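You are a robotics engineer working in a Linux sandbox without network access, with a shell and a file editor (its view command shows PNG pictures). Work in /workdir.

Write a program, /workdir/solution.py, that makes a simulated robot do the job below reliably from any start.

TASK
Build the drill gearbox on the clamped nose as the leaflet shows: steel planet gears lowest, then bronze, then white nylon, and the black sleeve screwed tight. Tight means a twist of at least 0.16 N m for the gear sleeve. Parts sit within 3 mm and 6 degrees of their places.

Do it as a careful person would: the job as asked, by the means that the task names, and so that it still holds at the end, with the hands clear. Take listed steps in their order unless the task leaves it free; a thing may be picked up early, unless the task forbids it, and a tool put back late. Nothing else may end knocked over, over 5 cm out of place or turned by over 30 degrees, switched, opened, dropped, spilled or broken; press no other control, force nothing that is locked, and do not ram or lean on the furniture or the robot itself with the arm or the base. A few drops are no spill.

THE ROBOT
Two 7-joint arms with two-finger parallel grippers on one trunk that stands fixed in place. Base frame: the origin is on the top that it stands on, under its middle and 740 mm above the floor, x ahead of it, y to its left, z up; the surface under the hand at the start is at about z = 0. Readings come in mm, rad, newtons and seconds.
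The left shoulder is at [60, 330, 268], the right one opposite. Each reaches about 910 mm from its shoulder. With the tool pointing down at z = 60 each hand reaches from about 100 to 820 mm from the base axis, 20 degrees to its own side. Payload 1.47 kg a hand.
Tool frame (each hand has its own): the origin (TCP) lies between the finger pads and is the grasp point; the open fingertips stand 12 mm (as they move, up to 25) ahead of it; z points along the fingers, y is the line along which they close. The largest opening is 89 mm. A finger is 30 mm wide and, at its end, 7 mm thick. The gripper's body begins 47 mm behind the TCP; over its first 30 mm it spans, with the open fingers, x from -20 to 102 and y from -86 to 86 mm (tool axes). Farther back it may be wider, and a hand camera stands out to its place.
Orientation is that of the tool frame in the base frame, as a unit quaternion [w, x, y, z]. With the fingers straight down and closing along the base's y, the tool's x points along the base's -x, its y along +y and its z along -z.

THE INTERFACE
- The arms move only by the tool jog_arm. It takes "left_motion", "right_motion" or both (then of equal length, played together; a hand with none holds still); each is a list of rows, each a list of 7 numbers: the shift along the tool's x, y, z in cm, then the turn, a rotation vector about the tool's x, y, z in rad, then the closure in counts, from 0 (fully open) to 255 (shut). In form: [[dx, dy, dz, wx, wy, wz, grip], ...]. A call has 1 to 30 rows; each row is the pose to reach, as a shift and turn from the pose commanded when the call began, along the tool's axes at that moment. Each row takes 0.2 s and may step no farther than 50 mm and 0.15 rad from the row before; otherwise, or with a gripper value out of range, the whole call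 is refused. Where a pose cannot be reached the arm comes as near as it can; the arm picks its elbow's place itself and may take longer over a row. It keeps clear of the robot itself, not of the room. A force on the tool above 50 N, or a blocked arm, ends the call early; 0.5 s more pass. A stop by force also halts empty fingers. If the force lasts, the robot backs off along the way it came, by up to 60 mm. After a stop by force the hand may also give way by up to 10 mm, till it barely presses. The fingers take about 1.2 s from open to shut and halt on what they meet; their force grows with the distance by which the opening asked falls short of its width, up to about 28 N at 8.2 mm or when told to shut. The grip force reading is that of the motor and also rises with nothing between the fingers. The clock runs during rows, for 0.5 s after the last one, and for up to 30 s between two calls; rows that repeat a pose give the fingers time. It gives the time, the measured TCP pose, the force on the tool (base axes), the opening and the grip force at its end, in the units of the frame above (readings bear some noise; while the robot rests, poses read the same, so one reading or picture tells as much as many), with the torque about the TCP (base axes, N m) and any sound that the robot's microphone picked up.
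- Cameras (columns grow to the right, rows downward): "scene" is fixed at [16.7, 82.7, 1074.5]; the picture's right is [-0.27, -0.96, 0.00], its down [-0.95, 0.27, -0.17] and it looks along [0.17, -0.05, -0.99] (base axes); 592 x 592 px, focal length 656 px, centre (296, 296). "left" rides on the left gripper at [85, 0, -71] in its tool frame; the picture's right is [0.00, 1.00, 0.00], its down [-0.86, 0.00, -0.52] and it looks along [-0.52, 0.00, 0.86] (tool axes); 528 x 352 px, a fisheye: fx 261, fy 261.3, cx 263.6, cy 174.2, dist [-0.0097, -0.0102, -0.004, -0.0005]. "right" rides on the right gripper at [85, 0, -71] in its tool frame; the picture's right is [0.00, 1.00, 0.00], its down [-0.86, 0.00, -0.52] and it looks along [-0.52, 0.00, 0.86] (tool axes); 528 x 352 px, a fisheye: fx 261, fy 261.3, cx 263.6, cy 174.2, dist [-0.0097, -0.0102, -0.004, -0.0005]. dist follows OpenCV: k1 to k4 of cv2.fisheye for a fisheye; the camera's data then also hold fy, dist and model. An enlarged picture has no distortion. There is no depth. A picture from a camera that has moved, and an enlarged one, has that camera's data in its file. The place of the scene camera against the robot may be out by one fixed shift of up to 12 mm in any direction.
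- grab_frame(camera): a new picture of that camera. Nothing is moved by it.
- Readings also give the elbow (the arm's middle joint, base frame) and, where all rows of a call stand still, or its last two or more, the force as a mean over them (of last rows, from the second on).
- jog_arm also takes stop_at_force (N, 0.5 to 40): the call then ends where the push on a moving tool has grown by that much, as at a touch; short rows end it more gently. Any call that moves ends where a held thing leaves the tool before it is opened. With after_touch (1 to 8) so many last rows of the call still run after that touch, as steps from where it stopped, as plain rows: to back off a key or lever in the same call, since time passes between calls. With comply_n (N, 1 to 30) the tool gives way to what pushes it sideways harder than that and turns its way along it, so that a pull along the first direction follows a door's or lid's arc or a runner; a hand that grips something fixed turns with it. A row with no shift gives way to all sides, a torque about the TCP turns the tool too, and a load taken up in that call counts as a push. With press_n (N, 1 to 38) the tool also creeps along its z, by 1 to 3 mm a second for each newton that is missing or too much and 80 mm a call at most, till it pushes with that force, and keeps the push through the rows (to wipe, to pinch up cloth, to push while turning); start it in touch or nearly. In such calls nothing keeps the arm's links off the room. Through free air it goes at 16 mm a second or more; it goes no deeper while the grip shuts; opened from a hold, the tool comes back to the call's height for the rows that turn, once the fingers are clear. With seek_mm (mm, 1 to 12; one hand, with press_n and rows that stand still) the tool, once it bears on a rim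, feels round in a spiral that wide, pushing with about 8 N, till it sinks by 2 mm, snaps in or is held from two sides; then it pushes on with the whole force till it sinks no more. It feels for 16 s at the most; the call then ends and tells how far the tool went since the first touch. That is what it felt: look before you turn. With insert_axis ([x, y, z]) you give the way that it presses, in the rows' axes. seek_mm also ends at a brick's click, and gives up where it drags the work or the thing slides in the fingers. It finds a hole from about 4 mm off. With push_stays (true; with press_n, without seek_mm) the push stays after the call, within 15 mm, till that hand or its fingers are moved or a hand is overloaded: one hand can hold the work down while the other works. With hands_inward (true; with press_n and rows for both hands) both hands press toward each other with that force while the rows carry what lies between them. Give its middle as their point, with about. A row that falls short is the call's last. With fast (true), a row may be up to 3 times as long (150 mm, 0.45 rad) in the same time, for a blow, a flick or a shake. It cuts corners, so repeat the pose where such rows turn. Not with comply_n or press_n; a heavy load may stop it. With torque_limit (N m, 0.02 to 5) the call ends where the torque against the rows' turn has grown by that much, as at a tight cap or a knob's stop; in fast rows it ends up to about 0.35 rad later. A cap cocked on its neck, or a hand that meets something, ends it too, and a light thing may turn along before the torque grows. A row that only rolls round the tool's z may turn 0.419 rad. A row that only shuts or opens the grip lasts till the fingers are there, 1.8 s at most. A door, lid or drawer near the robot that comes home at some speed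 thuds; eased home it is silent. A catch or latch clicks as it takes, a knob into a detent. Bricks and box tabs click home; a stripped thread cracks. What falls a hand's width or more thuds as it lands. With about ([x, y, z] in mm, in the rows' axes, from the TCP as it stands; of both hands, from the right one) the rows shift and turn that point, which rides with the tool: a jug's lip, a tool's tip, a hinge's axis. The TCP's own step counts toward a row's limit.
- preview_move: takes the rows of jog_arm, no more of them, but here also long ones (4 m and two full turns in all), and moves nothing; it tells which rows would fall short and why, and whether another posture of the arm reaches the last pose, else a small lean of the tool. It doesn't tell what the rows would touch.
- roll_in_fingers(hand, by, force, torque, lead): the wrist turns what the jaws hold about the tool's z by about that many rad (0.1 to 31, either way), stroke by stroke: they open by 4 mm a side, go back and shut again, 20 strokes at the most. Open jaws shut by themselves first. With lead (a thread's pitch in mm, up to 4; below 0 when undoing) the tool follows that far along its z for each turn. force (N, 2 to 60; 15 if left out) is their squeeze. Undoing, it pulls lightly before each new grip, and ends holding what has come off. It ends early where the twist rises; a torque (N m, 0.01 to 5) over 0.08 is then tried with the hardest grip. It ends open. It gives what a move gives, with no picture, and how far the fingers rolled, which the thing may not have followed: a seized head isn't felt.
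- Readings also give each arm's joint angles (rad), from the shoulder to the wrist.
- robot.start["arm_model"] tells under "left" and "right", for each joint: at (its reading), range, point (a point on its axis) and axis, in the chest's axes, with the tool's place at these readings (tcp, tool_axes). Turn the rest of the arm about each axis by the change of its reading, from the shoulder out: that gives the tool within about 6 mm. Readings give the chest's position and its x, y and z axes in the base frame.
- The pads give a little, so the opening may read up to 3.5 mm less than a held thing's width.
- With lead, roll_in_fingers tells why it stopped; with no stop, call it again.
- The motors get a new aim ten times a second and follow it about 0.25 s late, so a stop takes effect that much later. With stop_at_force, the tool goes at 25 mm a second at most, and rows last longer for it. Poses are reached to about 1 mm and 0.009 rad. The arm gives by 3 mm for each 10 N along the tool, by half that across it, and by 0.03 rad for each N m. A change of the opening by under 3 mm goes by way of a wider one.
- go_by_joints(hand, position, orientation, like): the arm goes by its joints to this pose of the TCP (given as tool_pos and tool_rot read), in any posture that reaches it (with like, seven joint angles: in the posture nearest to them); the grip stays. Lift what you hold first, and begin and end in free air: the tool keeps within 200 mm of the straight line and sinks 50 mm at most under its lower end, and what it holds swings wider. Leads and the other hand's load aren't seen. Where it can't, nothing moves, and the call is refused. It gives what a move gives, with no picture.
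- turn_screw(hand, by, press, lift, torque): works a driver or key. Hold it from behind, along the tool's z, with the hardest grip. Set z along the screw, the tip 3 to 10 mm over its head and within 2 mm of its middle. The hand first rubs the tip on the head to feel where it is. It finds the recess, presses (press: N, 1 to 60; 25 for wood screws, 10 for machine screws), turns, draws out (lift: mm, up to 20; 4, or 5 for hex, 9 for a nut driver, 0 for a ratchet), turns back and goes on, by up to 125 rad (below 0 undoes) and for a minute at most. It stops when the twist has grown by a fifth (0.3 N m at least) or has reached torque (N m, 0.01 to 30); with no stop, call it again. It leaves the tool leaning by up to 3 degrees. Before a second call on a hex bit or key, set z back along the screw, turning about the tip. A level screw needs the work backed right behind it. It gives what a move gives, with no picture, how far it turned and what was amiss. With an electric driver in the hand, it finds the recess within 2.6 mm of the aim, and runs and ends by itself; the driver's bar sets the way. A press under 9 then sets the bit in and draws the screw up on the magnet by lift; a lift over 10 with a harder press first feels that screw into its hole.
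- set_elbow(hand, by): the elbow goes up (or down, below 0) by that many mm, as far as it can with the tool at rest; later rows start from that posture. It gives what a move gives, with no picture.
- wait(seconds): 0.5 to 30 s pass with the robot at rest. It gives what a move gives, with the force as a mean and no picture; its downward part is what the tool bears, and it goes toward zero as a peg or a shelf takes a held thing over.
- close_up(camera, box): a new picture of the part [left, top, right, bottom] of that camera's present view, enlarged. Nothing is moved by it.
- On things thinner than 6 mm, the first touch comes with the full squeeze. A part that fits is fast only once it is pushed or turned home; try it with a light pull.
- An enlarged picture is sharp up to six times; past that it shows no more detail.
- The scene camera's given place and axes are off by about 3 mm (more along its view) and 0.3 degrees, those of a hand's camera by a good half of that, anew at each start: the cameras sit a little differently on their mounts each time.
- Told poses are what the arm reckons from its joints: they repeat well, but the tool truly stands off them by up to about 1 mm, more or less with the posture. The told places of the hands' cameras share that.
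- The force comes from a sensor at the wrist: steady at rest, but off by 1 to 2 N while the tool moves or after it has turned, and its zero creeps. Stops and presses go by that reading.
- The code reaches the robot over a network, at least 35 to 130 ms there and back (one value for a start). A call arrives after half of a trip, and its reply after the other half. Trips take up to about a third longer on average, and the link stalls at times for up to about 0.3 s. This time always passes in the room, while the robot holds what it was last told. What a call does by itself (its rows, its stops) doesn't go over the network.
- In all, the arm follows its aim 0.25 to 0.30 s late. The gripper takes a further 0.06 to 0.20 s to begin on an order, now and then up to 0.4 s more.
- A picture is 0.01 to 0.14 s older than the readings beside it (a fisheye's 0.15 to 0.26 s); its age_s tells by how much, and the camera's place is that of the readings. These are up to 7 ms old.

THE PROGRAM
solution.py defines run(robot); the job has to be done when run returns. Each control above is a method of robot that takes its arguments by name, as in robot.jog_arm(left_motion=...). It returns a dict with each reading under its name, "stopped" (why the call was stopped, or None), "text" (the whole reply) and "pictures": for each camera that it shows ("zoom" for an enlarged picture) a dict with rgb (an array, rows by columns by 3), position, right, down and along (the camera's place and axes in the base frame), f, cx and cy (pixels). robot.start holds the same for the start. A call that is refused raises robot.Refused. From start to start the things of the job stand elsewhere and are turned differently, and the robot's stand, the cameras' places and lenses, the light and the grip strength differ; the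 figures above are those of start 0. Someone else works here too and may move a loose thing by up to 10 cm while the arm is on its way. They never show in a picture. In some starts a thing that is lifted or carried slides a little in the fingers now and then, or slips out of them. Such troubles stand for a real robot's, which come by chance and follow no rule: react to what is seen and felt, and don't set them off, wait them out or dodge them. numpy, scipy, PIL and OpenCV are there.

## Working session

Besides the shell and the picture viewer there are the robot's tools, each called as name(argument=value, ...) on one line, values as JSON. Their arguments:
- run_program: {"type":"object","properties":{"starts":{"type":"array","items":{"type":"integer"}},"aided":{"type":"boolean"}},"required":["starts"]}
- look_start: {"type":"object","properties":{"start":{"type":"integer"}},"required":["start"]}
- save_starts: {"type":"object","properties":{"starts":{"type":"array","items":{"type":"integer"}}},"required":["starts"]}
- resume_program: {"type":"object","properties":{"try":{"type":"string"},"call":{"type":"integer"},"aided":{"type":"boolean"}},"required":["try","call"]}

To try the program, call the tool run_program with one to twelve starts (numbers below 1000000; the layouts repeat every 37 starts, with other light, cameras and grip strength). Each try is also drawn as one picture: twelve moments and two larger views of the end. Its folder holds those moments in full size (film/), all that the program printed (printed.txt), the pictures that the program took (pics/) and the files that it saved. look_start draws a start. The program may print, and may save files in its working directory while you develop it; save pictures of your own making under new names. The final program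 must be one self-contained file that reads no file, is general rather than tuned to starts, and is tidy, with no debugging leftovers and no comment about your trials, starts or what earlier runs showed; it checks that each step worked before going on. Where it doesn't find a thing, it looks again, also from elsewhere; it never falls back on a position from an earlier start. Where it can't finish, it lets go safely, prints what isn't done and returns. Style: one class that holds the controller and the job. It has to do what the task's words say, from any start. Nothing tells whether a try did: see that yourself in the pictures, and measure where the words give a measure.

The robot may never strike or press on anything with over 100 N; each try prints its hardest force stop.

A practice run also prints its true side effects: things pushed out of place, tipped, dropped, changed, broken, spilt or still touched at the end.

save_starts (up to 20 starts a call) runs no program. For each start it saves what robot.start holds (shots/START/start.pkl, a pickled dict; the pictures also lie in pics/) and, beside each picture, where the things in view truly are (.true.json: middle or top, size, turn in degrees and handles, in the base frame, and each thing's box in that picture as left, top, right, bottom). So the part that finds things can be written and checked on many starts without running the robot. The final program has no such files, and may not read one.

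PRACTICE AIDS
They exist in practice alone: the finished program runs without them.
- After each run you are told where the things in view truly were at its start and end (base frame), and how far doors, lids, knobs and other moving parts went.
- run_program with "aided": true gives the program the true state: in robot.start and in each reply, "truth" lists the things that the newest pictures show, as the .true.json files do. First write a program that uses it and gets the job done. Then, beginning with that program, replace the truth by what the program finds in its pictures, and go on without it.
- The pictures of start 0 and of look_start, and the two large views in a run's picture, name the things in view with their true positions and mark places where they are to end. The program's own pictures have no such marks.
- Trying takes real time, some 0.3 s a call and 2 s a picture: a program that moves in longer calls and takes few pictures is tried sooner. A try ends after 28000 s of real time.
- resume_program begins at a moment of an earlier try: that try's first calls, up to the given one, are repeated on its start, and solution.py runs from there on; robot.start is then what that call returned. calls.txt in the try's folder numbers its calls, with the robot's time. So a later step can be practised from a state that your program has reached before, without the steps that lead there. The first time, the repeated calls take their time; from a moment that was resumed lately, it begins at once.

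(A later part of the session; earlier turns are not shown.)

```bash
cd /workdir; awk '/STEP \(.gear., .steel/{n++} n==3' runs/036_start52/log.txt | cut -c1-330 | head -50
```

```text
STEP ('gear', 'steel') 
plan gear [197.0 279.5 0.0|tilt 0.4 yaw 11] 2.9s ('right', 'cost 1.74', '[194.3 280.2 30.1|tilt 14.6 yaw -15]', 23.0)
  #162 prev l n15 2.2s [233.3 188.2 127.9|tilt 28.2 yaw -138] F [0.4, -0.2, -0.1] Tz 0.02 w 20.3 0.0 q3 0.36 ['every row is in reach']
  #163 jog_ l n30 4.7s [286.2 647.0 327.5|tilt 0.1 yaw 54] F [2.3, -1.0, -1.0] Tz 0.0 w 20.3 0.1 q3 -0.40 
  #164 jog_ l n3 1.0s [286.5 646.8 327.4|tilt 0.1 yaw 54] F [2.3, -0.9, -1.2] Tz 0.0 w 20.3 0.1 q3 -0.40 
  #165 prev r n17 0.9s [286.8 -647.5 328.0|tilt 0.3 yaw -54] F [0.8, 0.8, 0.5] Tz 0.0 w 88.9 0.1 q3 -0.18 ['every row is in reach']
  #166 jog_ r n30 4.3s [258.0 260.7 112.0|tilt 13.7 yaw -15] F [0.7, 0.2, 0.6] Tz 0.01 w 22.9 0.0 q3 0.72 
  #167 jog_ r n6 1.4s [202.1 276.5 62.1|tilt 14.6 yaw -15] F [0.4, 0.5, 0.9] Tz 0.02 w 22.9 0.1 q3 0.69 
  #168 jog_ r n4 1.0s [228.5 276.7 92.9|tilt 14.6 yaw -15] F [0.7, 0.3, 0.9] Tz 0.02 w 22.9 0.1 q3 0.69 
  #169 prev r n3 0.5s [228.5 276.7 92.9|tilt 14.6 yaw -15] F [0.7, 0.3, 0.9] Tz 0.02 w 22.9 0.1 q3 0.69 ['every row is in reach']
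  #170 jog_ r n6 1.4s [202.6 276.0 61.5|tilt 14.5 yaw -15] F [1.0, 0.0, 0.8] Tz 0.01 w 22.9 0.0 q3 0.67 
  #171 jog_ r n4 1.1s [228.9 272.4 86.6|tilt 14.5 yaw -15] F [0.7, 0.4, 1.1] Tz 0.02 w 22.9 0.0 q3 0.71 
  #172 prev r n3 0.9s [228.9 272.4 86.6|tilt 14.5 yaw -15] F [0.7, 0.4, 1.1] Tz 0.02 w 22.9 0.0 q3 0.71 ['every row is in reach']
  #173 jog_ r n6 1.2s [202.1 276.1 61.8|tilt 14.5 yaw -15] F [1.1, 0.2, 0.9] Tz 0.02 w 22.9 0.1 q3 0.69 
  #174 jog_ r n4 0.9s [228.2 270.4 82.7|tilt 14.4 yaw -15] F [0.5, 0.5, 1.0] Tz 0.02 w 22.9 0.1 q3 0.69 
  #175 prev r n3 0.6s [228.2 270.4 82.7|tilt 14.4 yaw -15] F [0.5, 0.5, 1.0] Tz 0.02 w 22.9 0.1 q3 0.69 ['every row is in reach']
  #176 jog_ r n6 1.4s [202.1 276.0 61.5|tilt 14.6 yaw -15] F [0.9, 0.3, 1.2] Tz 0.02 w 22.9 0.0 q3 0.69 
  #177 jog_ r n4 1.1s [228.3 270.8 84.1|tilt 14.5 yaw -15] F [0.8, 0.2, 0.7] Tz 0.0 w 22.9 0.0 q3 0.68 
  #178 prev r n3 0.7s [228.3 270.8 84.1|tilt 14.5 yaw -15] F [0.8, 0.2, 0.7] Tz 0.0 w 22.9 0.0 q3 0.68 ['every row is in reach']
  #179 jog_ r n6 1.3s [202.8 276.1 61.9|tilt 14.6 yaw -15] F [1.1, 0.5, 1.0] Tz 0.03 w 22.9 0.0 q3 0.68 
  #180 jog_ r n4 0.9s [229.2 271.7 85.2|tilt 14.4 yaw -15] F [0.9, 0.2, 1.2] Tz 0.01 w 22.9 0.1 q3 0.67 
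SETBACK there is no free way for the hand
plan gear [197.0 279.5 0.0|tilt 0.4 yaw 11] 2.0s ('right', 'cost 1.17', '[194.6 280.8 30.1|tilt 14.6 yaw -30]', 23.0)
  #181 prev r n5 1.4s [229.2 271.7 85.2|tilt 14.4 yaw -15] F [0.9, 0.2, 1.2] Tz 0.01 w 22.9 0.1 q3 0.67 ['every row is in reach']
  #182 jog_ r n8 1.7s [201.7 274.8 61.9|tilt 14.5 yaw -30] F [0.8, 0.5, 1.0] Tz 0.03 w 22.9 0.2 q3 0.65 
  #183 jog_ r n4 1.1s [225.7 271.2 84.4|tilt 14.0 yaw -28] F [0.9, 0.6, 0.7] Tz 0.03 w 22.9 0.1 q3 0.65 
  #184 prev r n3 0.6s [225.7 271.2 84.4|tilt 14.0 yaw -28] F [0.9, 0.6, 0.7] Tz 0.03 w 22.9 0.1 q3 0.65 ['every row is in reach']
  #185 jog_ r n6 1.1s [201.8 274.7 61.6|tilt 14.3 yaw -30] F [0.7, 0.3, 0.8] Tz 0.02 w 22.9 0.0 q3 0.64 
  #186 jog_ r n4 1.0s [228.3 271.4 87.6|tilt 14.0 yaw -30] F [1.0, 0.8, 0.8] Tz 0.04 w 22.9 0.1 q3 0.64 
  #187 prev r n3 0.5s [228.3 271.4 87.6|tilt 14.0 yaw -30] F [1.0, 0.8, 0.8] Tz 0.04 w 22.9 0.1 q3 0.64 ['every row is in reach']
  #188 jog_ r n6 1.0s [201.4 274.3 62.0|tilt 14.3 yaw -30] F [1.0, 0.3, 1.0] Tz 0.03 w 22.9 0.1 q3 0.65 
  #189 jog_ r n4 2.0s [229.8 273.2 92.4|tilt 14.4 yaw -30] F [0.5, 0.4, 1.3] Tz 0.02 w 22.9 0.1 q3 0.67 
  #190 prev r n3 0.5s [229.8 273.2 92.4|tilt 14.4 yaw -30] F [0.5, 0.4, 1.3] Tz 0.02 w 22.9 0.1 q3 0.67 ['every row is in reach']
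  #191 jog_ r n6 1.2s [201.4 274.5 61.5|tilt 14.3 yaw -30] F [0.8, 0.3, 0.8] Tz 0.02 w 22.9 0.1 q3 0.64 
  #192 jog_ r n4 1.0s [229.3 271.9 89.8|tilt 14.0 yaw -30] F [0.8, 0.1, 0.9] Tz 0.01 w 22.9 0.2 q3 0.65 
  #193 prev r n3 0.5s [229.3 271.9 89.8|tilt 14.0 yaw -30] F [0.8, 0.1, 0.9] Tz 0.01 w 22.9 0.2 q3 0.65 ['every row is in reach']
  #194 jog_ r n6 1.3s [201.6 274.5 62.0|tilt 14.4 yaw -30] F [0.9, 0.7, 0.9] Tz 0.04 w 22.9 0.0 q3 0.64 
  #195 jog_ r n4 1.0s [229.5 272.5 90.7|tilt 14.5 yaw -30] F [0.8, 0.8, 0.9] Tz 0.04 w 22.9 0.1 q3 0.67 
SETBACK there is no free way for the hand
plan gear [197.0 279.5 0.0|tilt 0.4 yaw 11] 3.1s ('right', 'cost 1.23', '[194.2 279.5 30.1|tilt 14.6 yaw -0]', 23.0)
  #196 prev r n7 1.9s [229.5 272.5 90.7|tilt 14.5 yaw -30] F [0.8, 0.8, 0.9] Tz 0.04 w 22.9 0.1 q3 0.67 ['every row is in reach']
  #197 jog_ r n10 1.7s [202.6 278.2 73.1|tilt 14.5 yaw -0] F [1.3, 0.4, 0.8] Tz 0.02 w 22.9 0.1 q3 0.71 
  #198 jog_ r n4 1.0s [213.2 269.2 80.6|tilt 15.0 yaw -12] F [0.9, 0.5, 0.8] Tz 0.02 w 22.9 0.1 q3 0.71 
  #199 prev r n5 0.6s [213.2 269.2 80.6|tilt 15.0 yaw -12] F [0.9, 0.5, 0.8] Tz 0.02 w 22.9 0.1 q3 0.71 ['every row is in reach']
  #200 jog_ r n8 1.5s [202.6 278.2 73.4|tilt 14.6 yaw -0] F [1.3, 0.7, 1.0] Tz 0.02 w 22.9 0.1 q3 0.72 
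  #201 jog_ r n4 1.3s [229.2 273.6 100.7|tilt 15.0 yaw -2] F [0.6, 0.2, 1.1] Tz 0.01 w 22.9 0.0 q3 0.72 
  #202 prev r n3 0.6s [229.2 273.6 100.7|tilt 15.0 yaw -2] F [0.6, 0.2, 1.1] Tz 0.01 w 22.9 0.0 q3 0.72 ['every row is in reach']
  #203 jog_ r n6 1.1s [202.3 278.3 72.6|tilt 14.6 yaw 0] F [0.8, 0.6, 1.2] Tz 0.02 w 22.9 0.1 q3 0.71 
  #204 jog_ r n4 0.8s [229.0 273.8 96.8|tilt 15.2 yaw -0] F [0.8, 0.4, 0.9] Tz 0.0 w 22.9 0.1 q3 0.74 
  #205 prev r n4 0.6s [229.0 273.8 96.8|tilt 15.2 yaw -0] F [0.8, 0.4, 0.9] Tz 0.0 w 22.9 0.1 q3 0.74 ['every row is in reach']
```

```bash
cd /workdir; awk '/STEP \(.gear., .steel/{n++} n==1' runs/036_start53/log.txt | cut -c1-300 | head -60
```

```text
STEP ('gear', 'steel') [[0.29, 1.59], [0.15, 0.99], [0.18, 0.91], [-0.4, 0.48], [-0.46, -1.98], [-0.39, -1.28], [-0.43, -1.22], [-0.53, 1.0]]
  #168 prev l n25 0.8s [209.0 -12.4 132.6|tilt 33.8 yaw -33] F [0.2, 0.0, 0.0] Tz -0.01 w 44.6 0.0 q3 0.92 ['every row is in reach']
  #169 jog_ l n28 3.1s [289.0 646.5 332.1|tilt 0.5 yaw 54] F [0.5, 0.2, 0.4] Tz 0.01 w 44.6 0.1 q3 -0.32 
  #170 jog_ l n4 1.7s [323.8 623.9 323.8|tilt 2.0 yaw 50] F [0.5, 0.3, -0.1] Tz 0.01 w 44.6 0.1 q3 -0.27 
  #171 prev l n2 0.4s [323.8 623.9 323.8|tilt 2.0 yaw 50] F [0.5, 0.3, -0.1] Tz 0.01 w 44.6 0.1 q3 -0.27 ['every row is in reach']
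  #172 jog_ l n5 1.3s [288.9 646.3 332.1|tilt 0.5 yaw 54] F [0.2, -0.1, 0.1] Tz 0.0 w 44.6 0.0 q3 -0.32 
  #173 jog_ l n3 0.7s [295.0 641.8 332.0|tilt 0.9 yaw 53] F [0.0, 0.2, 0.1] Tz 0.01 w 44.6 0.0 q3 -0.31 
  #174 prev l n3 0.6s [295.0 641.8 332.0|tilt 0.9 yaw 53] F [0.0, 0.2, 0.1] Tz 0.01 w 44.6 0.0 q3 -0.31 ['every row is in reach']
  #175 jog_ l n6 1.1s [289.4 646.0 332.7|tilt 0.4 yaw 54] F [0.5, 0.5, 0.5] Tz 0.02 w 44.6 0.1 q3 -0.33 
  #176 jog_ l n4 0.8s [317.5 617.3 335.8|tilt 0.4 yaw 54] F [0.2, -0.2, 0.3] Tz 0.01 w 44.6 0.1 q3 -0.26 
  #177 prev l n2 0.6s [317.5 617.3 335.8|tilt 0.4 yaw 54] F [0.2, -0.2, 0.3] Tz 0.01 w 44.6 0.1 q3 -0.26 ['every row is in reach']
  #178 jog_ l n5 1.3s [288.9 645.9 332.3|tilt 0.4 yaw 54] F [0.0, 0.1, 0.3] Tz 0.01 w 44.6 0.0 q3 -0.33 
  #179 jog_ l n3 1.0s [297.2 638.4 333.5|tilt 0.4 yaw 54] F [0.5, 0.3, 0.5] Tz 0.01 w 44.6 0.0 q3 -0.31 
  #180 prev l n3 0.6s [297.2 638.4 333.5|tilt 0.4 yaw 54] F [0.5, 0.3, 0.5] Tz 0.01 w 44.6 0.0 q3 -0.31 ['every row is in reach']
  #181 jog_ l n6 1.2s [289.1 645.8 332.0|tilt 0.4 yaw 54] F [0.4, 0.3, 0.3] Tz 0.0 w 44.6 0.0 q3 -0.33 
  #182 jog_ l n4 1.0s [315.4 619.9 335.3|tilt 0.4 yaw 54] F [0.1, 0.1, 0.2] Tz 0.01 w 44.6 0.1 q3 -0.27 
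  #183 prev l n2 0.4s [315.4 619.9 335.3|tilt 0.4 yaw 54] F [0.1, 0.1, 0.2] Tz 0.01 w 44.6 0.1 q3 -0.27 ['every row is in reach']
  #184 jog_ l n5 1.1s [288.9 645.8 332.7|tilt 0.4 yaw 54] F [0.3, -0.1, 0.4] Tz 0.0 w 44.6 0.0 q3 -0.33 
  #185 jog_ l n3 0.9s [291.7 643.9 332.7|tilt 0.4 yaw 54] F [0.1, 0.3, 0.3] Tz 0.01 w 44.6 0.1 q3 -0.32 
  #186 prev l n3 0.7s [291.7 643.9 332.7|tilt 0.4 yaw 54] F [0.1, 0.3, 0.3] Tz 0.01 w 44.6 0.1 q3 -0.32 ['every row is in reach']
  #187 jog_ l n6 1.1s [289.2 645.6 332.7|tilt 0.4 yaw 54] F [0.2, 0.3, 0.2] Tz 0.01 w 44.6 0.1 q3 -0.33 
  #188 jog_ l n4 1.0s [319.0 616.0 337.1|tilt 0.4 yaw 54] F [-0.1, 0.5, 0.3] Tz 0.0 w 44.6 0.1 q3 -0.27 
  #189 prev l n2 0.7s [319.0 616.0 337.1|tilt 0.4 yaw 54] F [-0.1, 0.5, 0.3] Tz 0.0 w 44.6 0.1 q3 -0.27 ['every row is in reach']
  #190 jog_ l n5 1.2s [288.8 645.8 332.1|tilt 0.4 yaw 54] F [0.4, 0.3, 0.2] Tz 0.01 w 44.6 0.0 q3 -0.33 
  #191 jog_ l n3 0.9s [297.0 638.3 333.0|tilt 0.4 yaw 54] F [0.3, 0.2, 0.2] Tz 0.01 w 44.6 0.0 q3 -0.31 
  #192 prev l n3 0.6s [297.0 638.3 333.0|tilt 0.4 yaw 54] F [0.3, 0.2, 0.2] Tz 0.01 w 44.6 0.0 q3 -0.31 ['every row is in reach']
  #193 jog_ l n6 1.1s [289.2 646.3 332.0|tilt 0.4 yaw 54] F [-0.1, 0.2, 0.2] Tz 0.01 w 44.6 0.1 q3 -0.33 
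  #194 jog_ l n4 1.1s [315.9 619.2 335.6|tilt 0.4 yaw 54] F [0.1, 0.3, 0.2] Tz 0.0 w 44.6 0.0 q3 -0.27 
  #195 prev l n2 0.8s [315.9 619.2 335.6|tilt 0.4 yaw 54] F [0.1, 0.3, 0.2] Tz 0.0 w 44.6 0.0 q3 -0.27 ['every row is in reach']
  #196 jog_ l n5 1.0s [289.1 646.0 332.3|tilt 0.4 yaw 54] F [0.2, -0.1, 0.0] Tz 0.0 w 44.6 0.1 q3 -0.33 
  #197 jog_ l n3 1.0s [300.1 635.8 333.4|tilt 0.4 yaw 54] F [0.5, 0.3, 0.4] Tz 0.01 w 44.6 0.1 q3 -0.31 
  #198 prev l n1 0.4s [300.1 635.8 333.4|tilt 0.4 yaw 54] F [0.5, 0.3, 0.4] Tz 0.01 w 44.6 0.1 q3 -0.31 ['every row is in reach']
  #199 jog_ l n4 1.0s [289.2 646.0 332.3|tilt 0.4 yaw 54] F [0.1, 0.3, 0.4] Tz 0.01 w 44.6 0.0 q3 -0.33 
  #200 jog_ l n3 1.0s [289.3 646.0 332.3|tilt 0.4 yaw 54] F [0.2, 0.1, 0.3] Tz 0.01 w 44.6 0.1 q3 -0.33 
  #201 prev l n1 0.4s [289.3 646.0 332.3|tilt 0.4 yaw 54] F [0.2, 0.1, 0.3] Tz 0.01 w 44.6 0.1 q3 -0.33 ['every row is in reach']
  #202 jog_ l n4 1.1s [289.2 646.0 332.3|tilt 0.4 yaw 54] F [0.3, 0.2, 0.5] Tz 0.01 w 44.6 0.1 q3 -0.33 
  #203 jog_ l n3 0.9s [289.3 646.0 332.3|tilt 0.4 yaw 54] F [0.4, 0.2, 0.5] Tz 0.01 w 44.6 0.0 q3 -0.33 
  #204 prev l n1 0.4s [289.3 646.0 332.3|tilt 0.4 yaw 54] F [0.4, 0.2, 0.5] Tz 0.01 w 44.6 0.0 q3 -0.33 ['every row is in reach']
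  #205 jog_ l n4 0.9s [289.3 646.0 332.3|tilt 0.4 yaw 54] F [0.5, 0.0, 0.2] Tz 0.01 w 44.6 0.1 q3 -0.33 
  #206 jog_ l n3 1.0s [289.2 646.0 332.3|tilt 0.4 yaw 54] F [0.4, 0.2, 0.3] Tz 0.01 w 44.6 0.1 q3 -0.33 
  #207 prev l n1 0.4s [289.2 646.0 332.3|tilt 0.4 yaw 54] F [0.4, 0.2, 0.3] Tz 0.01 w 44.6 0.1 q3 -0.33 ['every row is in reach']
  #208 jog_ l n4 0.9s [289.2 646.0 332.2|tilt 0.4 yaw 54] F [-0.1, 0.1, 0.6] Tz 0.01 w 44.6 0.0 q3 -0.33 
  #209 jog_ l n3 1.0s [289.2 646.0 332.3|tilt 0.4 yaw 54] F [0.2, 0.1, 0.0] Tz 0.01 w 44.6 0.1 q3 -0.33 
  #210 prev l n1 0.4s [289.2 646.0 332.3|tilt 0.4 yaw 54] F [0.2, 0.1, 0.0] Tz 0.01 w 44.6 0.1 q3 -0.33 ['every row is in reach']
  #211 jog_ l n4 1.1s [289.2 646.0 332.3|tilt 0.4 yaw 54] F [0.5, 0.0, 0.4] Tz 0.0 w 44.6 0.0 q3 -0.33 
  #212 jog_ l n3 0.9s [289.3 646.0 332.3|tilt 0.4 yaw 54] F [0.2, 0.2, 0.2] Tz 0.01 w 44.6 0.1 q3 -0.33 
MISSING ['gear'] total 971 mount [-1.09 -1.6   2.2 ] [-0.61  0.7   0.47] offset [ 0.81 -0.59  0.  ]
  #213 prev l n1 0.4s [289.3 646.0 332.3|tilt 0.4 yaw 54] F [0.2, 0.2, 0.2] Tz 0.01 w 44.6 0.1 q3 -0.33 ['every row is in reach']
  #214 jog_ l n4 0.9s [289.3 646.0 332.3|tilt 0.4 yaw 54] F [0.1, 0.0, 0.3] Tz 0.01 w 44.6 0.0 q3 -0.33 
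  #215 jog_ l n3 0.8s [289.3 646.0 332.3|tilt 0.4 yaw 54] F [0.3, -0.1, 0.3] Tz 0.0 w 44.6 0.1 q3 -0.33 
  #216 prev l n1 0.4s [289.3 646.0 332.3|tilt 0.4 yaw 54] F [0.3, -0.1, 0.3] Tz 0.0 w 44.6 0.1 q3 -0.33 ['every row is in reach']
  #217 jog_ l n4 1.2s [289.3 646.0 332.3|tilt 0.4 yaw 54] F [0.2, -0.1, 0.6] Tz 0.01 w 44.6 0.1 q3 -0.33 
  #218 jog_ l n3 0.9s [289.2 646.0 332.2|tilt 0.4 yaw 54] F [0.2, 0.1, 0.3] Tz 0.01 w 44.6 0.0 q3 -0.33 
  #219 prev l n1 0.3s [289.2 646.0 332.2|tilt 0.4 yaw 54] F [0.2, 0.1, 0.3] Tz 0.01 w 44.6 0.0 q3 -0.33 ['every row is in reach']
  #220 jog_ l n4 1.0s [289.3 646.0 332.3|tilt 0.4 yaw 54] F [0.3, 0.1, 0.4] Tz 0.01 w 44.6 0.0 q3 -0.33 
  #221 jog_ l n3 0.8s [289.3 646.0 332.3|tilt 0.4 yaw 54] F [0.0, 0.4, 0.5] Tz 0.01 w 44.6 0.0 q3 -0.33 
  #222 prev l n1 0.4s [289.3 646.0 332.3|tilt 0.4 yaw 54] F [0.0, 0.4, 0.5] Tz 0.01 w 44.6 0.0 q3 -0.33 ['every row is in reach']
  #223 jog_ l n4 1.0s [289.3 646.0 332.3|tilt 0.4 yaw 54] F [0.2, 0.2, 0.4] Tz 0.01 w 44.6 0.2 q3 -0.33 
  #224 jog_ l n3 0.9s [289.3 646.0 332.3|tilt 0.4 yaw 54] F [0.3, 0.2, 0.6] Tz 0.01 w 44.6 0.0 q3 -0.33 
  #225 prev l n1 0.4s [289.3 646.0 332.3|tilt 0.4 yaw 54] F [0.3, 0.2, 0.6] Tz 0.01 w 44.6 0.0 q3 -0.33 ['every row is in reach']
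```

```bash
cd /workdir; for s in 47 48 49; do echo "=== $s"; grep -B7 -A3 "held thing left" runs/036_start$s/log.txt | grep -v SETBACK | cut -c1-230; done; head -c 1500 runs/036_start48/calls.txt
```

```text
=== 47
  #171 prev r n4 0.9s [121.7 180.6 66.6|tilt 14.9 yaw -45] F [-0.2, 0.3, 0.5] Tz 0.0 w 22.7 0.0 q3 0.56 ['every row is in reach']
  #172 jog_ r n7 1.1s [120.0 180.0 66.3|tilt 14.8 yaw -60] F [0.1, 0.4, 0.3] Tz 0.0 w 22.7 0.2 q3 0.48 ['head pan, tilt: [0.063, 1.155]']
  #173 jog_ r n2 0.8s [116.1 185.5 42.6|tilt 14.8 yaw -60] F [-0.2, 0.4, 0.5] Tz 0.0 w 22.7 0.0 q3 0.45 ['head pan, tilt: [0.063, 1.155]']
  #174 jog_ r n4 1.2s [115.0 188.1 30.9|tilt 14.8 yaw -60] F [0.1, -0.3, 0.0] Tz 0.0 w 22.7 0.0 q3 0.42 ['head pan, tilt: [0.063, 1.155]']
  #175 jog_ r n1 1.0s [114.9 187.9 30.8|tilt 14.8 yaw -60] F [0.1, -0.5, 0.2] Tz -0.01 w 13.7 27.6 q3 0.42 ['head pan, tilt: [0.063, 1.155]']
  #176 jog_ r n5 1.7s [119.5 178.9 77.0|tilt 14.7 yaw -60] F [0.0, -0.1, 0.4] Tz 0.0 w 10.1 0.8 q3 0.49 ['head pan, tilt: [0.063, 1.155]']
  #177 prev r n9 0.8s [119.5 178.9 77.0|tilt 14.7 yaw -60] F [0.0, -0.1, 0.4] Tz 0.0 w 10.1 0.8 q3 0.49 ['every row is in reach']
  #178 jog_ r n12 0.9s [121.1 180.0 77.4|tilt 14.9 yaw -60] F [0.1, -0.5, 0.7] Tz -0.02 w 0.0 22.5 q3 0.49 ['head pan, tilt: [0.063, 1.155]', 'stopped in row 1 : the held thing left the tool; the commanded pose is now the measured
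  #179 prev r n16 1.2s [121.1 180.0 77.4|tilt 14.9 yaw -60] F [0.1, -0.5, 0.7] Tz -0.02 w 0.0 22.5 q3 0.49 ['every row is in reach']
  #180 jog_ r n30 3.7s [333.1 -617.5 320.1|tilt 0.9 yaw -54] F [-0.6, -0.2, 0.5] Tz 0.0 w 0.0 23.1 q3 -0.57 ['head pan, tilt: [0.063, 1.155]']
  #181 jog_ r n5 1.0s [286.2 -646.3 329.9|tilt 0.1 yaw -54] F [0.1, -0.4, 0.8] Tz 0.0 w 0.0 23.0 q3 -0.62 ['head pan, tilt: [0.063, 1.155]']
--
  #217 prev l n3 0.7s [313.1 105.5 56.0|tilt 8.1 yaw -59] F [-0.1, 0.1, -0.2] Tz 0.01 w 13.7 28.0 q3 0.41 ['every row is in reach']
  #218 jog_ l n6 1.9s [320.7 109.8 56.8|tilt 15.4 yaw -65] F [-0.3, -0.3, 0.3] Tz -0.01 w 13.7 28.4 q3 0.41 ['head pan, tilt: [0.063, 1.155]']
  #219 jog_ l n4 1.3s [311.8 82.1 83.2|tilt 8.2 yaw -59] F [-0.1, 0.1, -0.2] Tz 0.01 w 13.7 27.6 q3 0.44 ['head pan, tilt: [0.063, 1.155]']
  #220 prev l n2 0.4s [311.8 82.1 83.2|tilt 8.2 yaw -59] F [-0.1, 0.1, -0.2] Tz 0.01 w 13.7 27.6 q3 0.44 ['every row is in reach']
  #221 jog_ l n5 1.5s [321.2 110.3 57.0|tilt 15.4 yaw -64] F [0.1, -0.2, -0.2] Tz 0.0 w 13.7 28.1 q3 0.42 ['head pan, tilt: [0.063, 1.155]']
  #222 jog_ l n3 1.1s [317.8 102.3 63.2|tilt 13.6 yaw -63] F [-0.1, 0.2, 0.0] Tz 0.01 w 0.0 15.0 q3 0.43 ['head pan, tilt: [0.063, 1.155]']
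  #223 prev l n1 0.4s [317.8 102.3 63.2|tilt 13.6 yaw -63] F [-0.1, 0.2, 0.0] Tz 0.01 w 0.0 15.0 q3 0.43 ['every row is in reach']
  #224 jog_ l n4 0.7s [318.0 102.1 63.3|tilt 13.6 yaw -63] F [-0.4, -0.2, 0.0] Tz -0.01 w 0.0 22.6 q3 0.43 ['head pan, tilt: [0.063, 1.155]', 'stopped in row 1 : the held thing left the tool; the commanded pose is now the measured
  #225 prev l n9 0.5s [318.0 102.1 63.3|tilt 13.6 yaw -63] F [-0.4, -0.2, 0.0] Tz -0.01 w 0.0 22.6 q3 0.43 ['every row is in reach']
  #226 jog_ l n12 1.7s [220.3 166.2 314.3|tilt 15.7 yaw -60] F [-0.1, -0.1, -0.2] Tz 0.01 w 88.6 0.0 q3 0.10 ['head pan, tilt: [0.063, 1.155]']
  #228 prev l n4 0.6s [220.3 166.2 314.3|tilt 15.7 yaw -60] F [-0.1, -0.1, -0.2] Tz 0.01 w 88.6 0.0 q3 0.10 ['every row is in reach']
=== 48
  #518 prev l n1 0.8s [323.5 65.6 105.0|tilt 0.1 yaw -105] F [-0.2, 0.1, -0.2] Tz 0.0 w 57.6 0.1 q3 0.77 ['every row is in reach']
  #519 jog_ l n4 0.9s [323.1 65.8 97.1|tilt 0.5 yaw -105] F [0.0, 0.3, -0.2] Tz 0.01 w 57.6 0.0 q3 0.78 
refit ring [323.0 66.0 0.1|tilt 0.2 yaw -0] -> [322.1 65.4 0.1|tilt 0.0 yaw -0] 0.84
plan ring [322.1 65.4 0.1|tilt 0.0 yaw -0] 0.4s ('left', 'cost 0.21', '[322.1 65.4 46.0|tilt 0.0 yaw -105]', 58.0)
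  #521 jog_ l n2 0.9s [322.4 64.7 73.0|tilt 0.1 yaw -105] F [0.0, 0.2, -0.3] Tz 0.0 w 57.6 0.1 q3 0.80 
  #522 jog_ l n7 1.2s [322.4 64.9 46.7|tilt 0.1 yaw -105] F [0.0, -0.2, 0.0] Tz 0.01 w 57.6 0.1 q3 0.79 
  #523 jog_ l n1 1.4s [322.5 64.9 46.9|tilt 0.1 yaw -105] F [0.0, -0.4, 0.0] Tz 0.0 w 49.0 25.0 q3 0.79 
  #524 jog_ l n6 1.5s [322.7 64.7 106.9|tilt 0.1 yaw -105] F [0.1, 0.1, -0.2] Tz 0.01 w 0.0 20.7 q3 0.77 ['stopped in row 6 : the held thing left the tool; the commanded pose is now the measured one']
  #525 prev l n7 0.5s [322.7 64.7 106.9|tilt 0.1 yaw -105] F [0.1, 0.1, -0.2] Tz 0.01 w 0.0 20.7 q3 0.77 ['every row is in reach']
  #526 jog_ l n10 1.3s [319.8 126.9 315.3|tilt 15.6 yaw -90] F [-0.2, -0.1, -0.2] Tz 0.01 w 88.9 0.1 q3 0.31 
--
refit ring [326.9 65.7 0.1|tilt 0.3 yaw 2] -> [327.5 65.8 0.1|tilt 0.1 yaw 3] 0.75
plan ring [327.5 65.8 0.1|tilt 0.1 yaw 3] 0.3s ('left', 'cost 0.20', '[327.6 65.8 46.1|tilt 0.1 yaw -30]', 58.0)
  #537 jog_ l n2 0.9s [327.0 65.6 71.8|tilt 0.2 yaw -30] F [0.1, 0.2, -0.2] Tz 0.01 w 58.0 0.0 q3 0.75 
  #538 jog_ l n7 1.1s [327.3 66.0 46.5|tilt 0.2 yaw -30] F [-0.3, 0.3, -0.1] Tz 0.0 w 58.0 0.0 q3 0.73 
  #539 jog_ l n1 1.4s [327.3 66.1 46.6|tilt 0.2 yaw -30] F [-0.1, 0.1, 0.1] Tz 0.01 w 48.2 25.1 q3 0.73 
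  #540 jog_ l n6 1.7s [327.4 66.0 106.8|tilt 0.2 yaw -30] F [0.0, 0.1, -0.2] Tz 0.0 w 49.0 0.1 q3 0.80 
  #541 prev l n7 1.1s [327.4 66.0 106.8|tilt 0.2 yaw -30] F [0.0, 0.1, -0.2] Tz 0.0 w 49.0 0.1 q3 0.80 ['every row is in reach']
  #542 jog_ l n10 0.7s [327.1 65.1 106.9|tilt 0.3 yaw -30] F [0.1, -0.2, 0.1] Tz -0.01 w 0.0 18.1 q3 0.80 ['stopped in row 1 : the held thing left the tool; the commanded pose is now the measured one']
  #543 prev l n7 0.5s [327.1 65.1 106.9|tilt 0.3 yaw -30] F [0.1, -0.2, 0.1] Tz -0.01 w 0.0 18.1 q3 0.80 ['every row is in reach']
  #544 jog_ l n10 1.5s [283.7 109.3 314.7|tilt 15.6 yaw -45] F [0.2, 0.1, -0.1] Tz -0.01 w 88.9 0.1 q3 0.35 
  #546 prev l n15 0.6s [283.7 109.3 314.7|tilt 15.6 yaw -45] F [0.2, 0.1, -0.1] Tz -0.01 w 88.9 0.1 q3 0.35 ['every row is in reach']
=== 49
  #467 prev r n3 0.7s [341.5 -23.9 96.2|tilt 0.5 yaw -180] F [0.0, -0.1, 0.1] Tz 0.0 w 57.6 0.1 q3 0.73 ['every row is in reach']
  #468 jog_ r n6 1.0s [340.1 -25.4 96.4|tilt 0.1 yaw 165] F [0.3, -0.2, -0.1] Tz 0.0 w 57.6 0.0 q3 0.72 
  #469 jog_ r n2 0.7s [340.4 -25.3 72.0|tilt 0.2 yaw 165] F [0.3, -0.3, -0.2] Tz 0.0 w 57.6 0.0 q3 0.70 
  #470 jog_ r n7 1.1s [340.7 -24.9 46.4|tilt 0.1 yaw 165] F [-0.1, 0.0, -0.1] Tz 0.0 w 57.6 0.0 q3 0.66 
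  #471 jog_ r n1 1.6s [340.7 -25.1 46.3|tilt 0.1 yaw 165] F [0.1, 0.0, 0.3] Tz 0.01 w 48.4 27.6 q3 0.66 
  #472 jog_ r n6 1.8s [340.5 -24.5 106.6|tilt 0.2 yaw 165] F [-0.4, 0.0, 0.0] Tz 0.01 w 48.8 0.0 q3 0.73 
  #473 prev r n5 0.9s [340.5 -24.5 106.6|tilt 0.2 yaw 165] F [-0.4, 0.0, 0.0] Tz 0.01 w 48.8 0.0 q3 0.73 ['every row is in reach']
  #474 jog_ r n8 0.7s [340.5 -25.0 105.9|tilt 0.0 yaw 165] F [-0.9, 0.9, -0.3] Tz 0.0 w 0.0 21.4 q3 0.73 ['stopped in row 1 : the held thing left the tool; the commanded pose is now the measured one']
  #475 prev r n7 0.5s [340.5 -25.0 105.9|tilt 0.0 yaw 165] F [-0.9, 0.9, -0.3] Tz 0.0 w 0.0 21.4 q3 0.73 ['every row is in reach']
  #476 jog_ r n10 1.3s [393.7 -56.7 315.3|tilt 15.5 yaw 150] F [-0.3, 0.0, 0.0] Tz 0.0 w 88.4 0.0 q3 0.55 
  #478 prev r n15 0.7s [393.7 -56.7 315.3|tilt 15.5 yaw 150] F [-0.3, 0.0, 0.0] Tz 0.0 w 88.4 0.0 q3 0.55 ['every row is in reach']
1 0.4 s preview_move
2 7.0 s jog_arm
3 9.4 s jog_arm
4 9.6 s preview_move
5 16.2 s jog_arm
6 18.6 s jog_arm
7 18.9 s preview_move
8 21.9 s jog_arm
9 21.9 s close_up
10 22.1 s preview_move
11 25.3 s jog_arm
12 25.4 s close_up
13 25.6 s preview_move
14 32.2 s jog_arm
15 33.4 s jog_arm
16 33.5 s close_up
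17 33.7 s preview_move
18 36.5 s jog_arm
19 36.5 s close_up
20 36.8 s preview_move
21 43.4 s jog_arm
22 43.5 s preview_move
23 50.2 s jog_arm
24 52.6 s jog_arm
25 52.6 s close_up
26 52.8 s preview_move
27 56.0 s jog_arm
28 56.1 s close_up
29 56.4 s preview_move
30 61.0 s jog_arm
31 61.1 s close_up
32 61.5 s preview_move
33 64.9 s jog_arm
34 64.9 s close_up
35 68.3 s preview_move
36 73.9 s jog_arm
37 74.0 s close_up
38 74.2 s preview_move
39 78.6 s jog_arm
40 78.7 s close_up
41 78.9 s preview_move
42 83.9 s jog_arm
43 84.0 s close_up
44 84.7 s preview_move
45 91.3 s jog_arm
46 92.1 s jog_arm
47 92.2 s preview_move
48 97.5 s jog_arm
49 97.5 s close_up
50 97.8 s preview_move
51 102.8 s jog_arm
52 102.8 s close_up
53 103.1 s preview_move
54 107.5 s jog_arm
55 107.6 s close_up
56 108.9 s preview_move
57 112.1 s jog_arm
58 112.2 s close_up
59 112.3 s preview_move
60 114.5 s jog_arm
61 114.6 s close_up
62 114.8 s preview_move
63 117.0 s jog_arm
64 117.1 s close_up
65 117.2 s preview_move
66 119.2 s jog_arm
67 119.3 s close_up
68 119.3 s preview_move
69 122.1 s jog_arm
70 122.7 s close_up
71 123.9 s preview_move
72 127.5 s jog_arm
73 127.8 s close_up
74 128.8 s preview_move
75 131.8 s j
```

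```bash
cd /workdir; awk '/STEP \(.washer/{n++} n==1' runs/036_start49/log.txt | cut -c1-220 | head -70; grep -c "head pan" runs/03*/log.txt | grep -v ":0"
```

```text
STEP ('washer', None) 
plan washer [309.4 -185.7 26.7|tilt 0.9 yaw -2] 0.3s ('right', 'cost 0.16', '[309.1 -185.5 53.0|tilt 0.9 yaw 45]', 53.0)
  #506 prev r n6 0.8s [220.3 -19.3 144.5|tilt 0.4 yaw 62] F [0.0, -0.2, -0.1] Tz 0.0 w 55.2 0.2 q3 0.84 ['every row is in reach']
  #507 jog_ r n9 1.4s [307.7 -185.9 106.0|tilt 0.7 yaw 45] F [0.1, 0.0, 0.0] Tz 0.01 w 53.2 0.1 q3 0.56 
  #509 prev r n1 2.1s [307.7 -185.9 106.0|tilt 0.7 yaw 45] F [0.1, 0.0, 0.0] Tz 0.01 w 53.2 0.1 q3 0.56 ['every row is in reach']
  #510 jog_ r n4 0.9s [307.4 -185.0 81.8|tilt 0.9 yaw 45] F [0.0, 0.0, 0.0] Tz 0.0 w 53.2 0.0 q3 0.59 
refit washer [309.4 -185.7 26.7|tilt 0.9 yaw -2] -> [309.5 -187.0 26.6|tilt 0.1 yaw -1] 0.91
plan washer [309.5 -187.0 26.6|tilt 0.1 yaw -1] 0.3s ('right', 'cost 0.16', '[309.5 -186.9 52.9|tilt 0.1 yaw 60]', 53.0)
  #512 prev r n3 0.6s [307.4 -185.0 81.8|tilt 0.9 yaw 45] F [0.0, 0.0, 0.0] Tz 0.0 w 53.2 0.0 q3 0.59 ['every row is in reach']
  #513 jog_ r n6 1.0s [308.4 -187.6 81.9|tilt 0.4 yaw 60] F [0.1, 0.1, 0.0] Tz 0.0 w 53.2 0.1 q3 0.52 
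  #514 jog_ r n2 0.8s [308.7 -187.2 57.1|tilt 0.1 yaw 60] F [0.1, 0.0, 0.1] Tz 0.0 w 53.2 0.1 q3 0.55 
  #515 jog_ r n3 0.9s [308.2 -186.8 47.4|tilt 0.1 yaw 60] F [0.0, -0.2, -0.1] Tz 0.0 w 53.2 0.1 q3 0.56 
  #516 jog_ r n1 1.4s [308.3 -186.7 47.6|tilt 0.0 yaw 60] F [0.1, 0.0, 0.2] Tz 0.0 w 42.8 26.5 q3 0.56 
  #517 jog_ r n5 1.7s [308.2 -186.8 91.9|tilt 0.1 yaw 60] F [0.1, 0.2, -0.3] Tz 0.0 w 42.8 26.5 q3 0.50 
  #518 prev r n9 1.2s [308.2 -186.8 91.9|tilt 0.1 yaw 60] F [0.1, 0.2, -0.3] Tz 0.0 w 42.8 26.5 q3 0.50 ['every row is in reach']
  #519 jog_ r n12 2.6s [220.4 -18.5 151.7|tilt 0.4 yaw 105] F [0.1, 0.1, -0.2] Tz 0.0 w 42.8 26.5 q3 0.69 
held washer [0.0 0.0 21.0|tilt 179.8 yaw 59] 0.87
sight ring [220.3 -18.9 62.1|tilt 0.2 yaw 0] 0.62
  #521 jog_ r n3 1.5s [220.3 -19.2 134.2|tilt 0.4 yaw 105] F [0.1, 0.0, 0.0] Tz 0.01 w 42.8 26.2 q3 0.71 
  #522 jog_ r n7 2.1s [220.6 -18.2 128.8|tilt 0.4 yaw 105] F [-0.5, -1.0, 4.6] Tz 0.0 w 42.8 26.4 q3 0.72 
insert washer release 2.0 height 4.63 [0.0 0.0 21.0|tilt 179.8 yaw 59]
  #523 jog_ r n1 1.9s [220.5 -18.3 128.8|tilt 0.4 yaw 105] F [-0.1, 0.0, 0.0] Tz 0.01 w 46.0 0.1 q3 0.72 
  #524 jog_ r n1 0.8s [220.5 -18.3 128.8|tilt 0.4 yaw 105] F [0.0, -0.1, 0.1] Tz 0.01 w 50.0 0.0 q3 0.72 
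  #525 jog_ r n6 1.0s [220.4 -17.9 154.9|tilt 0.4 yaw 104] F [0.0, -0.2, 0.0] Tz 0.0 w 50.0 0.0 q3 0.68 
VERIFY washer [221.2 -18.3 103.1|tilt 4.9 yaw 5] seat [220.3 -18.9 103.2|tilt 0.0 yaw 0] off 1.02 0.83
NOT SEATED? [221.4 -19.2 101.8|tilt 4.3 yaw 3] 0.85
plan washer [221.4 -19.2 101.8|tilt 4.3 yaw 3] 8.7s None
plan washer [221.4 -19.2 101.8|tilt 4.3 yaw 3] 9.4s None
plan washer [221.4 -19.2 101.8|tilt 4.3 yaw 3] 10.1s None
  #527 prev r n14 9.9s [220.4 -17.9 154.9|tilt 0.4 yaw 104] F [0.0, -0.2, 0.0] Tz 0.0 w 50.0 0.0 q3 0.68 ['every row is in reach']
  #528 jog_ r n17 1.9s [205.2 -23.9 282.5|tilt 10.4 yaw -165] F [0.1, 0.6, 0.0] Tz -0.02 w 88.8 0.0 q3 0.36 
MISSING ['washer'] total 1572 mount [ 0.81 -1.11  0.53] [-1.34 -0.44  0.52] offset [-0.28 -0.65  0.  ]
SETBACK the washer can't be reached
  #530 prev r n10 0.5s [205.2 -23.9 282.5|tilt 10.4 yaw -165] F [0.1, 0.6, 0.0] Tz -0.02 w 88.8 0.0 q3 0.36 ['every row is in reach']
  #531 jog_ r n13 1.6s [343.4 -221.6 315.1|tilt 15.4 yaw 135] F [0.0, 0.3, -0.1] Tz 0.0 w 88.8 0.2 q3 -0.14 
  #533 prev r n17 0.5s [343.4 -221.6 315.1|tilt 15.4 yaw 135] F [0.0, 0.3, -0.1] Tz 0.0 w 88.8 0.2 q3 -0.14 ['every row is in reach']
  #534 jog_ r n20 2.0s [226.1 -20.1 321.0|tilt 6.9 yaw 30] F [-0.1, -0.4, -0.3] Tz 0.01 w 88.8 0.0 q3 0.70 
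  #536 prev r n5 0.4s [226.1 -20.1 321.0|tilt 6.9 yaw 30] F [-0.1, -0.4, -0.3] Tz 0.01 w 88.8 0.0 q3 0.70 ['every row is in reach']
  #537 jog_ r n8 1.1s [375.1 -65.3 315.1|tilt 15.5 yaw 44] F [-0.2, -0.4, -0.3] Tz 0.0 w 88.8 0.0 q3 0.50 
  #539 prev r n12 0.8s [375.1 -65.3 315.1|tilt 15.5 yaw 44] F [-0.2, -0.4, -0.3] Tz 0.0 w 88.8 0.0 q3 0.50 ['every row is in reach']
  #540 jog_ r n15 1.7s [364.6 -301.7 338.2|tilt 10.2 yaw -30] F [-0.2, -0.4, -0.1] Tz -0.01 w 88.8 0.1 q3 0.27 
  #542 prev r n4 0.5s [364.6 -301.7 338.2|tilt 10.2 yaw -30] F [-0.2, -0.4, -0.1] Tz -0.01 w 88.8 0.1 q3 0.27 ['every row is in reach']
  #543 jog_ r n7 1.0s [337.2 -198.3 338.4|tilt 10.4 yaw -30] F [-0.2, -0.4, 0.0] Tz -0.01 w 88.8 0.0 q3 0.45 
  #545 prev r n5 0.4s [337.2 -198.3 338.4|tilt 10.4 yaw -30] F [-0.2, -0.4, 0.0] Tz -0.01 w 88.8 0.0 q3 0.45 ['every row is in reach']
  #546 jog_ r n8 1.1s [465.0 -271.0 338.5|tilt 10.4 yaw -30] F [-0.2, -0.3, -0.2] Tz 0.0 w 88.8 0.3 q3 0.41 
  #548 prev r n5 0.5s [465.0 -271.0 338.5|tilt 10.4 yaw -30] F [-0.2, -0.3, -0.2] Tz 0.0 w 88.8 0.3 q3 0.41 ['every row is in reach']
  #549 jog_ r n8 1.1s [321.8 -186.1 338.7|tilt 10.4 yaw -30] F [-0.2, -0.3, -0.2] Tz 0.0 w 88.8 0.1 q3 0.45 
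  #551 prev r n6 0.4s [321.8 -186.1 338.7|tilt 10.4 yaw -30] F [-0.2, -0.3, -0.2] Tz 0.0 w 88.8 0.1 q3 0.45 ['every row is in reach']
  #552 jog_ r n9 1.2s [150.0 -61.5 338.3|tilt 10.3 yaw -30] F [-0.2, -0.4, 0.0] Tz -0.01 w 88.8 0.0 q3 0.62 
MISSING ['washer'] total 1600 mount [ 0.81 -1.11  0.53] [-1.34 -0.44  0.52] offset [-0.28 -0.65  0.  ]
  #554 prev r n17 0.9s [150.0 -61.5 338.3|tilt 10.3 yaw -30] F [-0.2, -0.4, 0.0] Tz -0.01 w 88.8 0.0 q3 0.62 ['every row is in reach']
  #555 jog_ r n20 2.0s [90.8 -213.4 319.2|tilt 1.4 yaw 75] F [-0.2, -0.3, -0.3] Tz 0.01 w 88.8 0.1 q3 0.16 
  #557 prev r n8 0.5s [90.8 -213.4 319.2|tilt 1.4 yaw 75] F [-0.2, -0.3, -0.3] Tz 0.01 w 88.8 0.1 q3 0.16 ['every row is in reach']
  #558 jog_ r n11 1.4s [311.7 -276.2 314.5|tilt 15.6 yaw 30] F [-0.4, -0.2, -0.3] Tz 0.01 w 88.8 0.1 q3 -0.17 
  #560 prev r n12 0.5s [311.7 -276.2 314.5|tilt 15.6 yaw 30] F [-0.4, -0.2, -0.3] Tz 0.01 w 88.8 0.1 q3 -0.17 ['every row is in reach']
  #561 jog_ r n15 1.8s [100.0 -13.1 315.5|tilt 15.5 yaw 105] F [-0.1, -0.1, 0.0] Tz 0.0 w 88.8 0.0 q3 0.16 
  #563 prev r n8 0.4s [100.0 -13.1 315.5|tilt 15.5 yaw 105] F [-0.1, -0.1, 0.0] Tz 0.0 w 88.8 0.0 q3 0.16 ['every row is in reach']
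  #564 jog_ r n11 1.4s [351.6 -14.1 315.8|tilt 15.7 yaw 75] F [-0.3, -0.3, -0.2] Tz -0.01 w 88.8 0.1 q3 -0.05 
  #566 prev r n21 0.6s [351.6 -14.1 315.8|tilt 15.7 yaw 75] F [-0.3, -0.3, -0.2] Tz -0.01 w 88.8 0.1 q3 -0.05 ['every row is in reach']
  #567 jog_ r n24 2.4s [283.7 -648.1 326.7|tilt 0.3 yaw -55] F [-0.3, -0.4, -0.3] Tz 0.01 w 88.8 0.1 q3 -0.67 
  #568 jog_ r n4 0.8s [319.1 -623.3 325.7|tilt 1.0 yaw -47] F [-0.3, -0.4, -0.2] Tz 0.01 w 88.8 0.0 q3 -0.65 
  #569 prev r n2 0.3s [319.1 -623.3 325.7|tilt 1.0 yaw -47] F [-0.3, -0.4, -0.2] Tz 0.01 w 88.8 0.0 q3 -0.65 ['every row is in reach']
  #570 jog_ r n5 0.8s [283.2 -647.6 326.7|tilt 0.3 yaw -55] F [-0.2, -0.2, 0.0] Tz 0.01 w 88.8 0.0 q3 -0.69 
  #571 jog_ r n3 0.7s [289.9 -640.5 333.8|tilt 1.1 yaw -53] F [-0.2, -0.3, -0.4] Tz 0.01 w 88.8 0.0 q3 -0.66 
  #572 prev r n1 0.3s [289.9 -640.5 333.8|tilt 1.1 yaw -53] F [-0.2, -0.3, -0.4] Tz 0.01 w 88.8 0.0 q3 -0.66 ['every row is in reach']
  #573 jog_ r n4 0.8s [283.2 -648.1 326.8|tilt 0.2 yaw -55] F [-0.3, -0.5, -0.4] Tz 0.01 w 88.8 0.1 q3 -0.69 
  #574 jog_ r n3 0.7s [283.2 -648.3 326.8|tilt 0.2 yaw -55] F [-0.1, -0.2, -0.3] Tz 0.01 w 88.8 0.1 q3 -0.69 
  #575 prev r n1 0.3s [283.2 -648.3 326.8|tilt 0.2 yaw -55] F [-0.1, -0.2, -0.3] Tz 0.01 w 88.8 0.1 q3 -0.69 ['every row is in reach']
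  #576 jog_ r n4 0.8s [283.2 -648.3 326.8|tilt 0.2 yaw -55] F [-0.1, -0.3, -0.3] Tz 0.01 w 88.8 0.1 q3 -0.69 
  #577 jog_ r n3 0.7s [283.2 -648.3 326.8|tilt 0.2 yaw -55] F [-0.1, -0.4, -0.4] Tz 0.0 w 88.8 0.1 q3 -0.69 
runs/032_start37/log.txt:263
runs/034_start42/log.txt:1
runs/034_start47/log.txt:1
runs/036_start42/log.txt:35
runs/036_start47/log.txt:136
```

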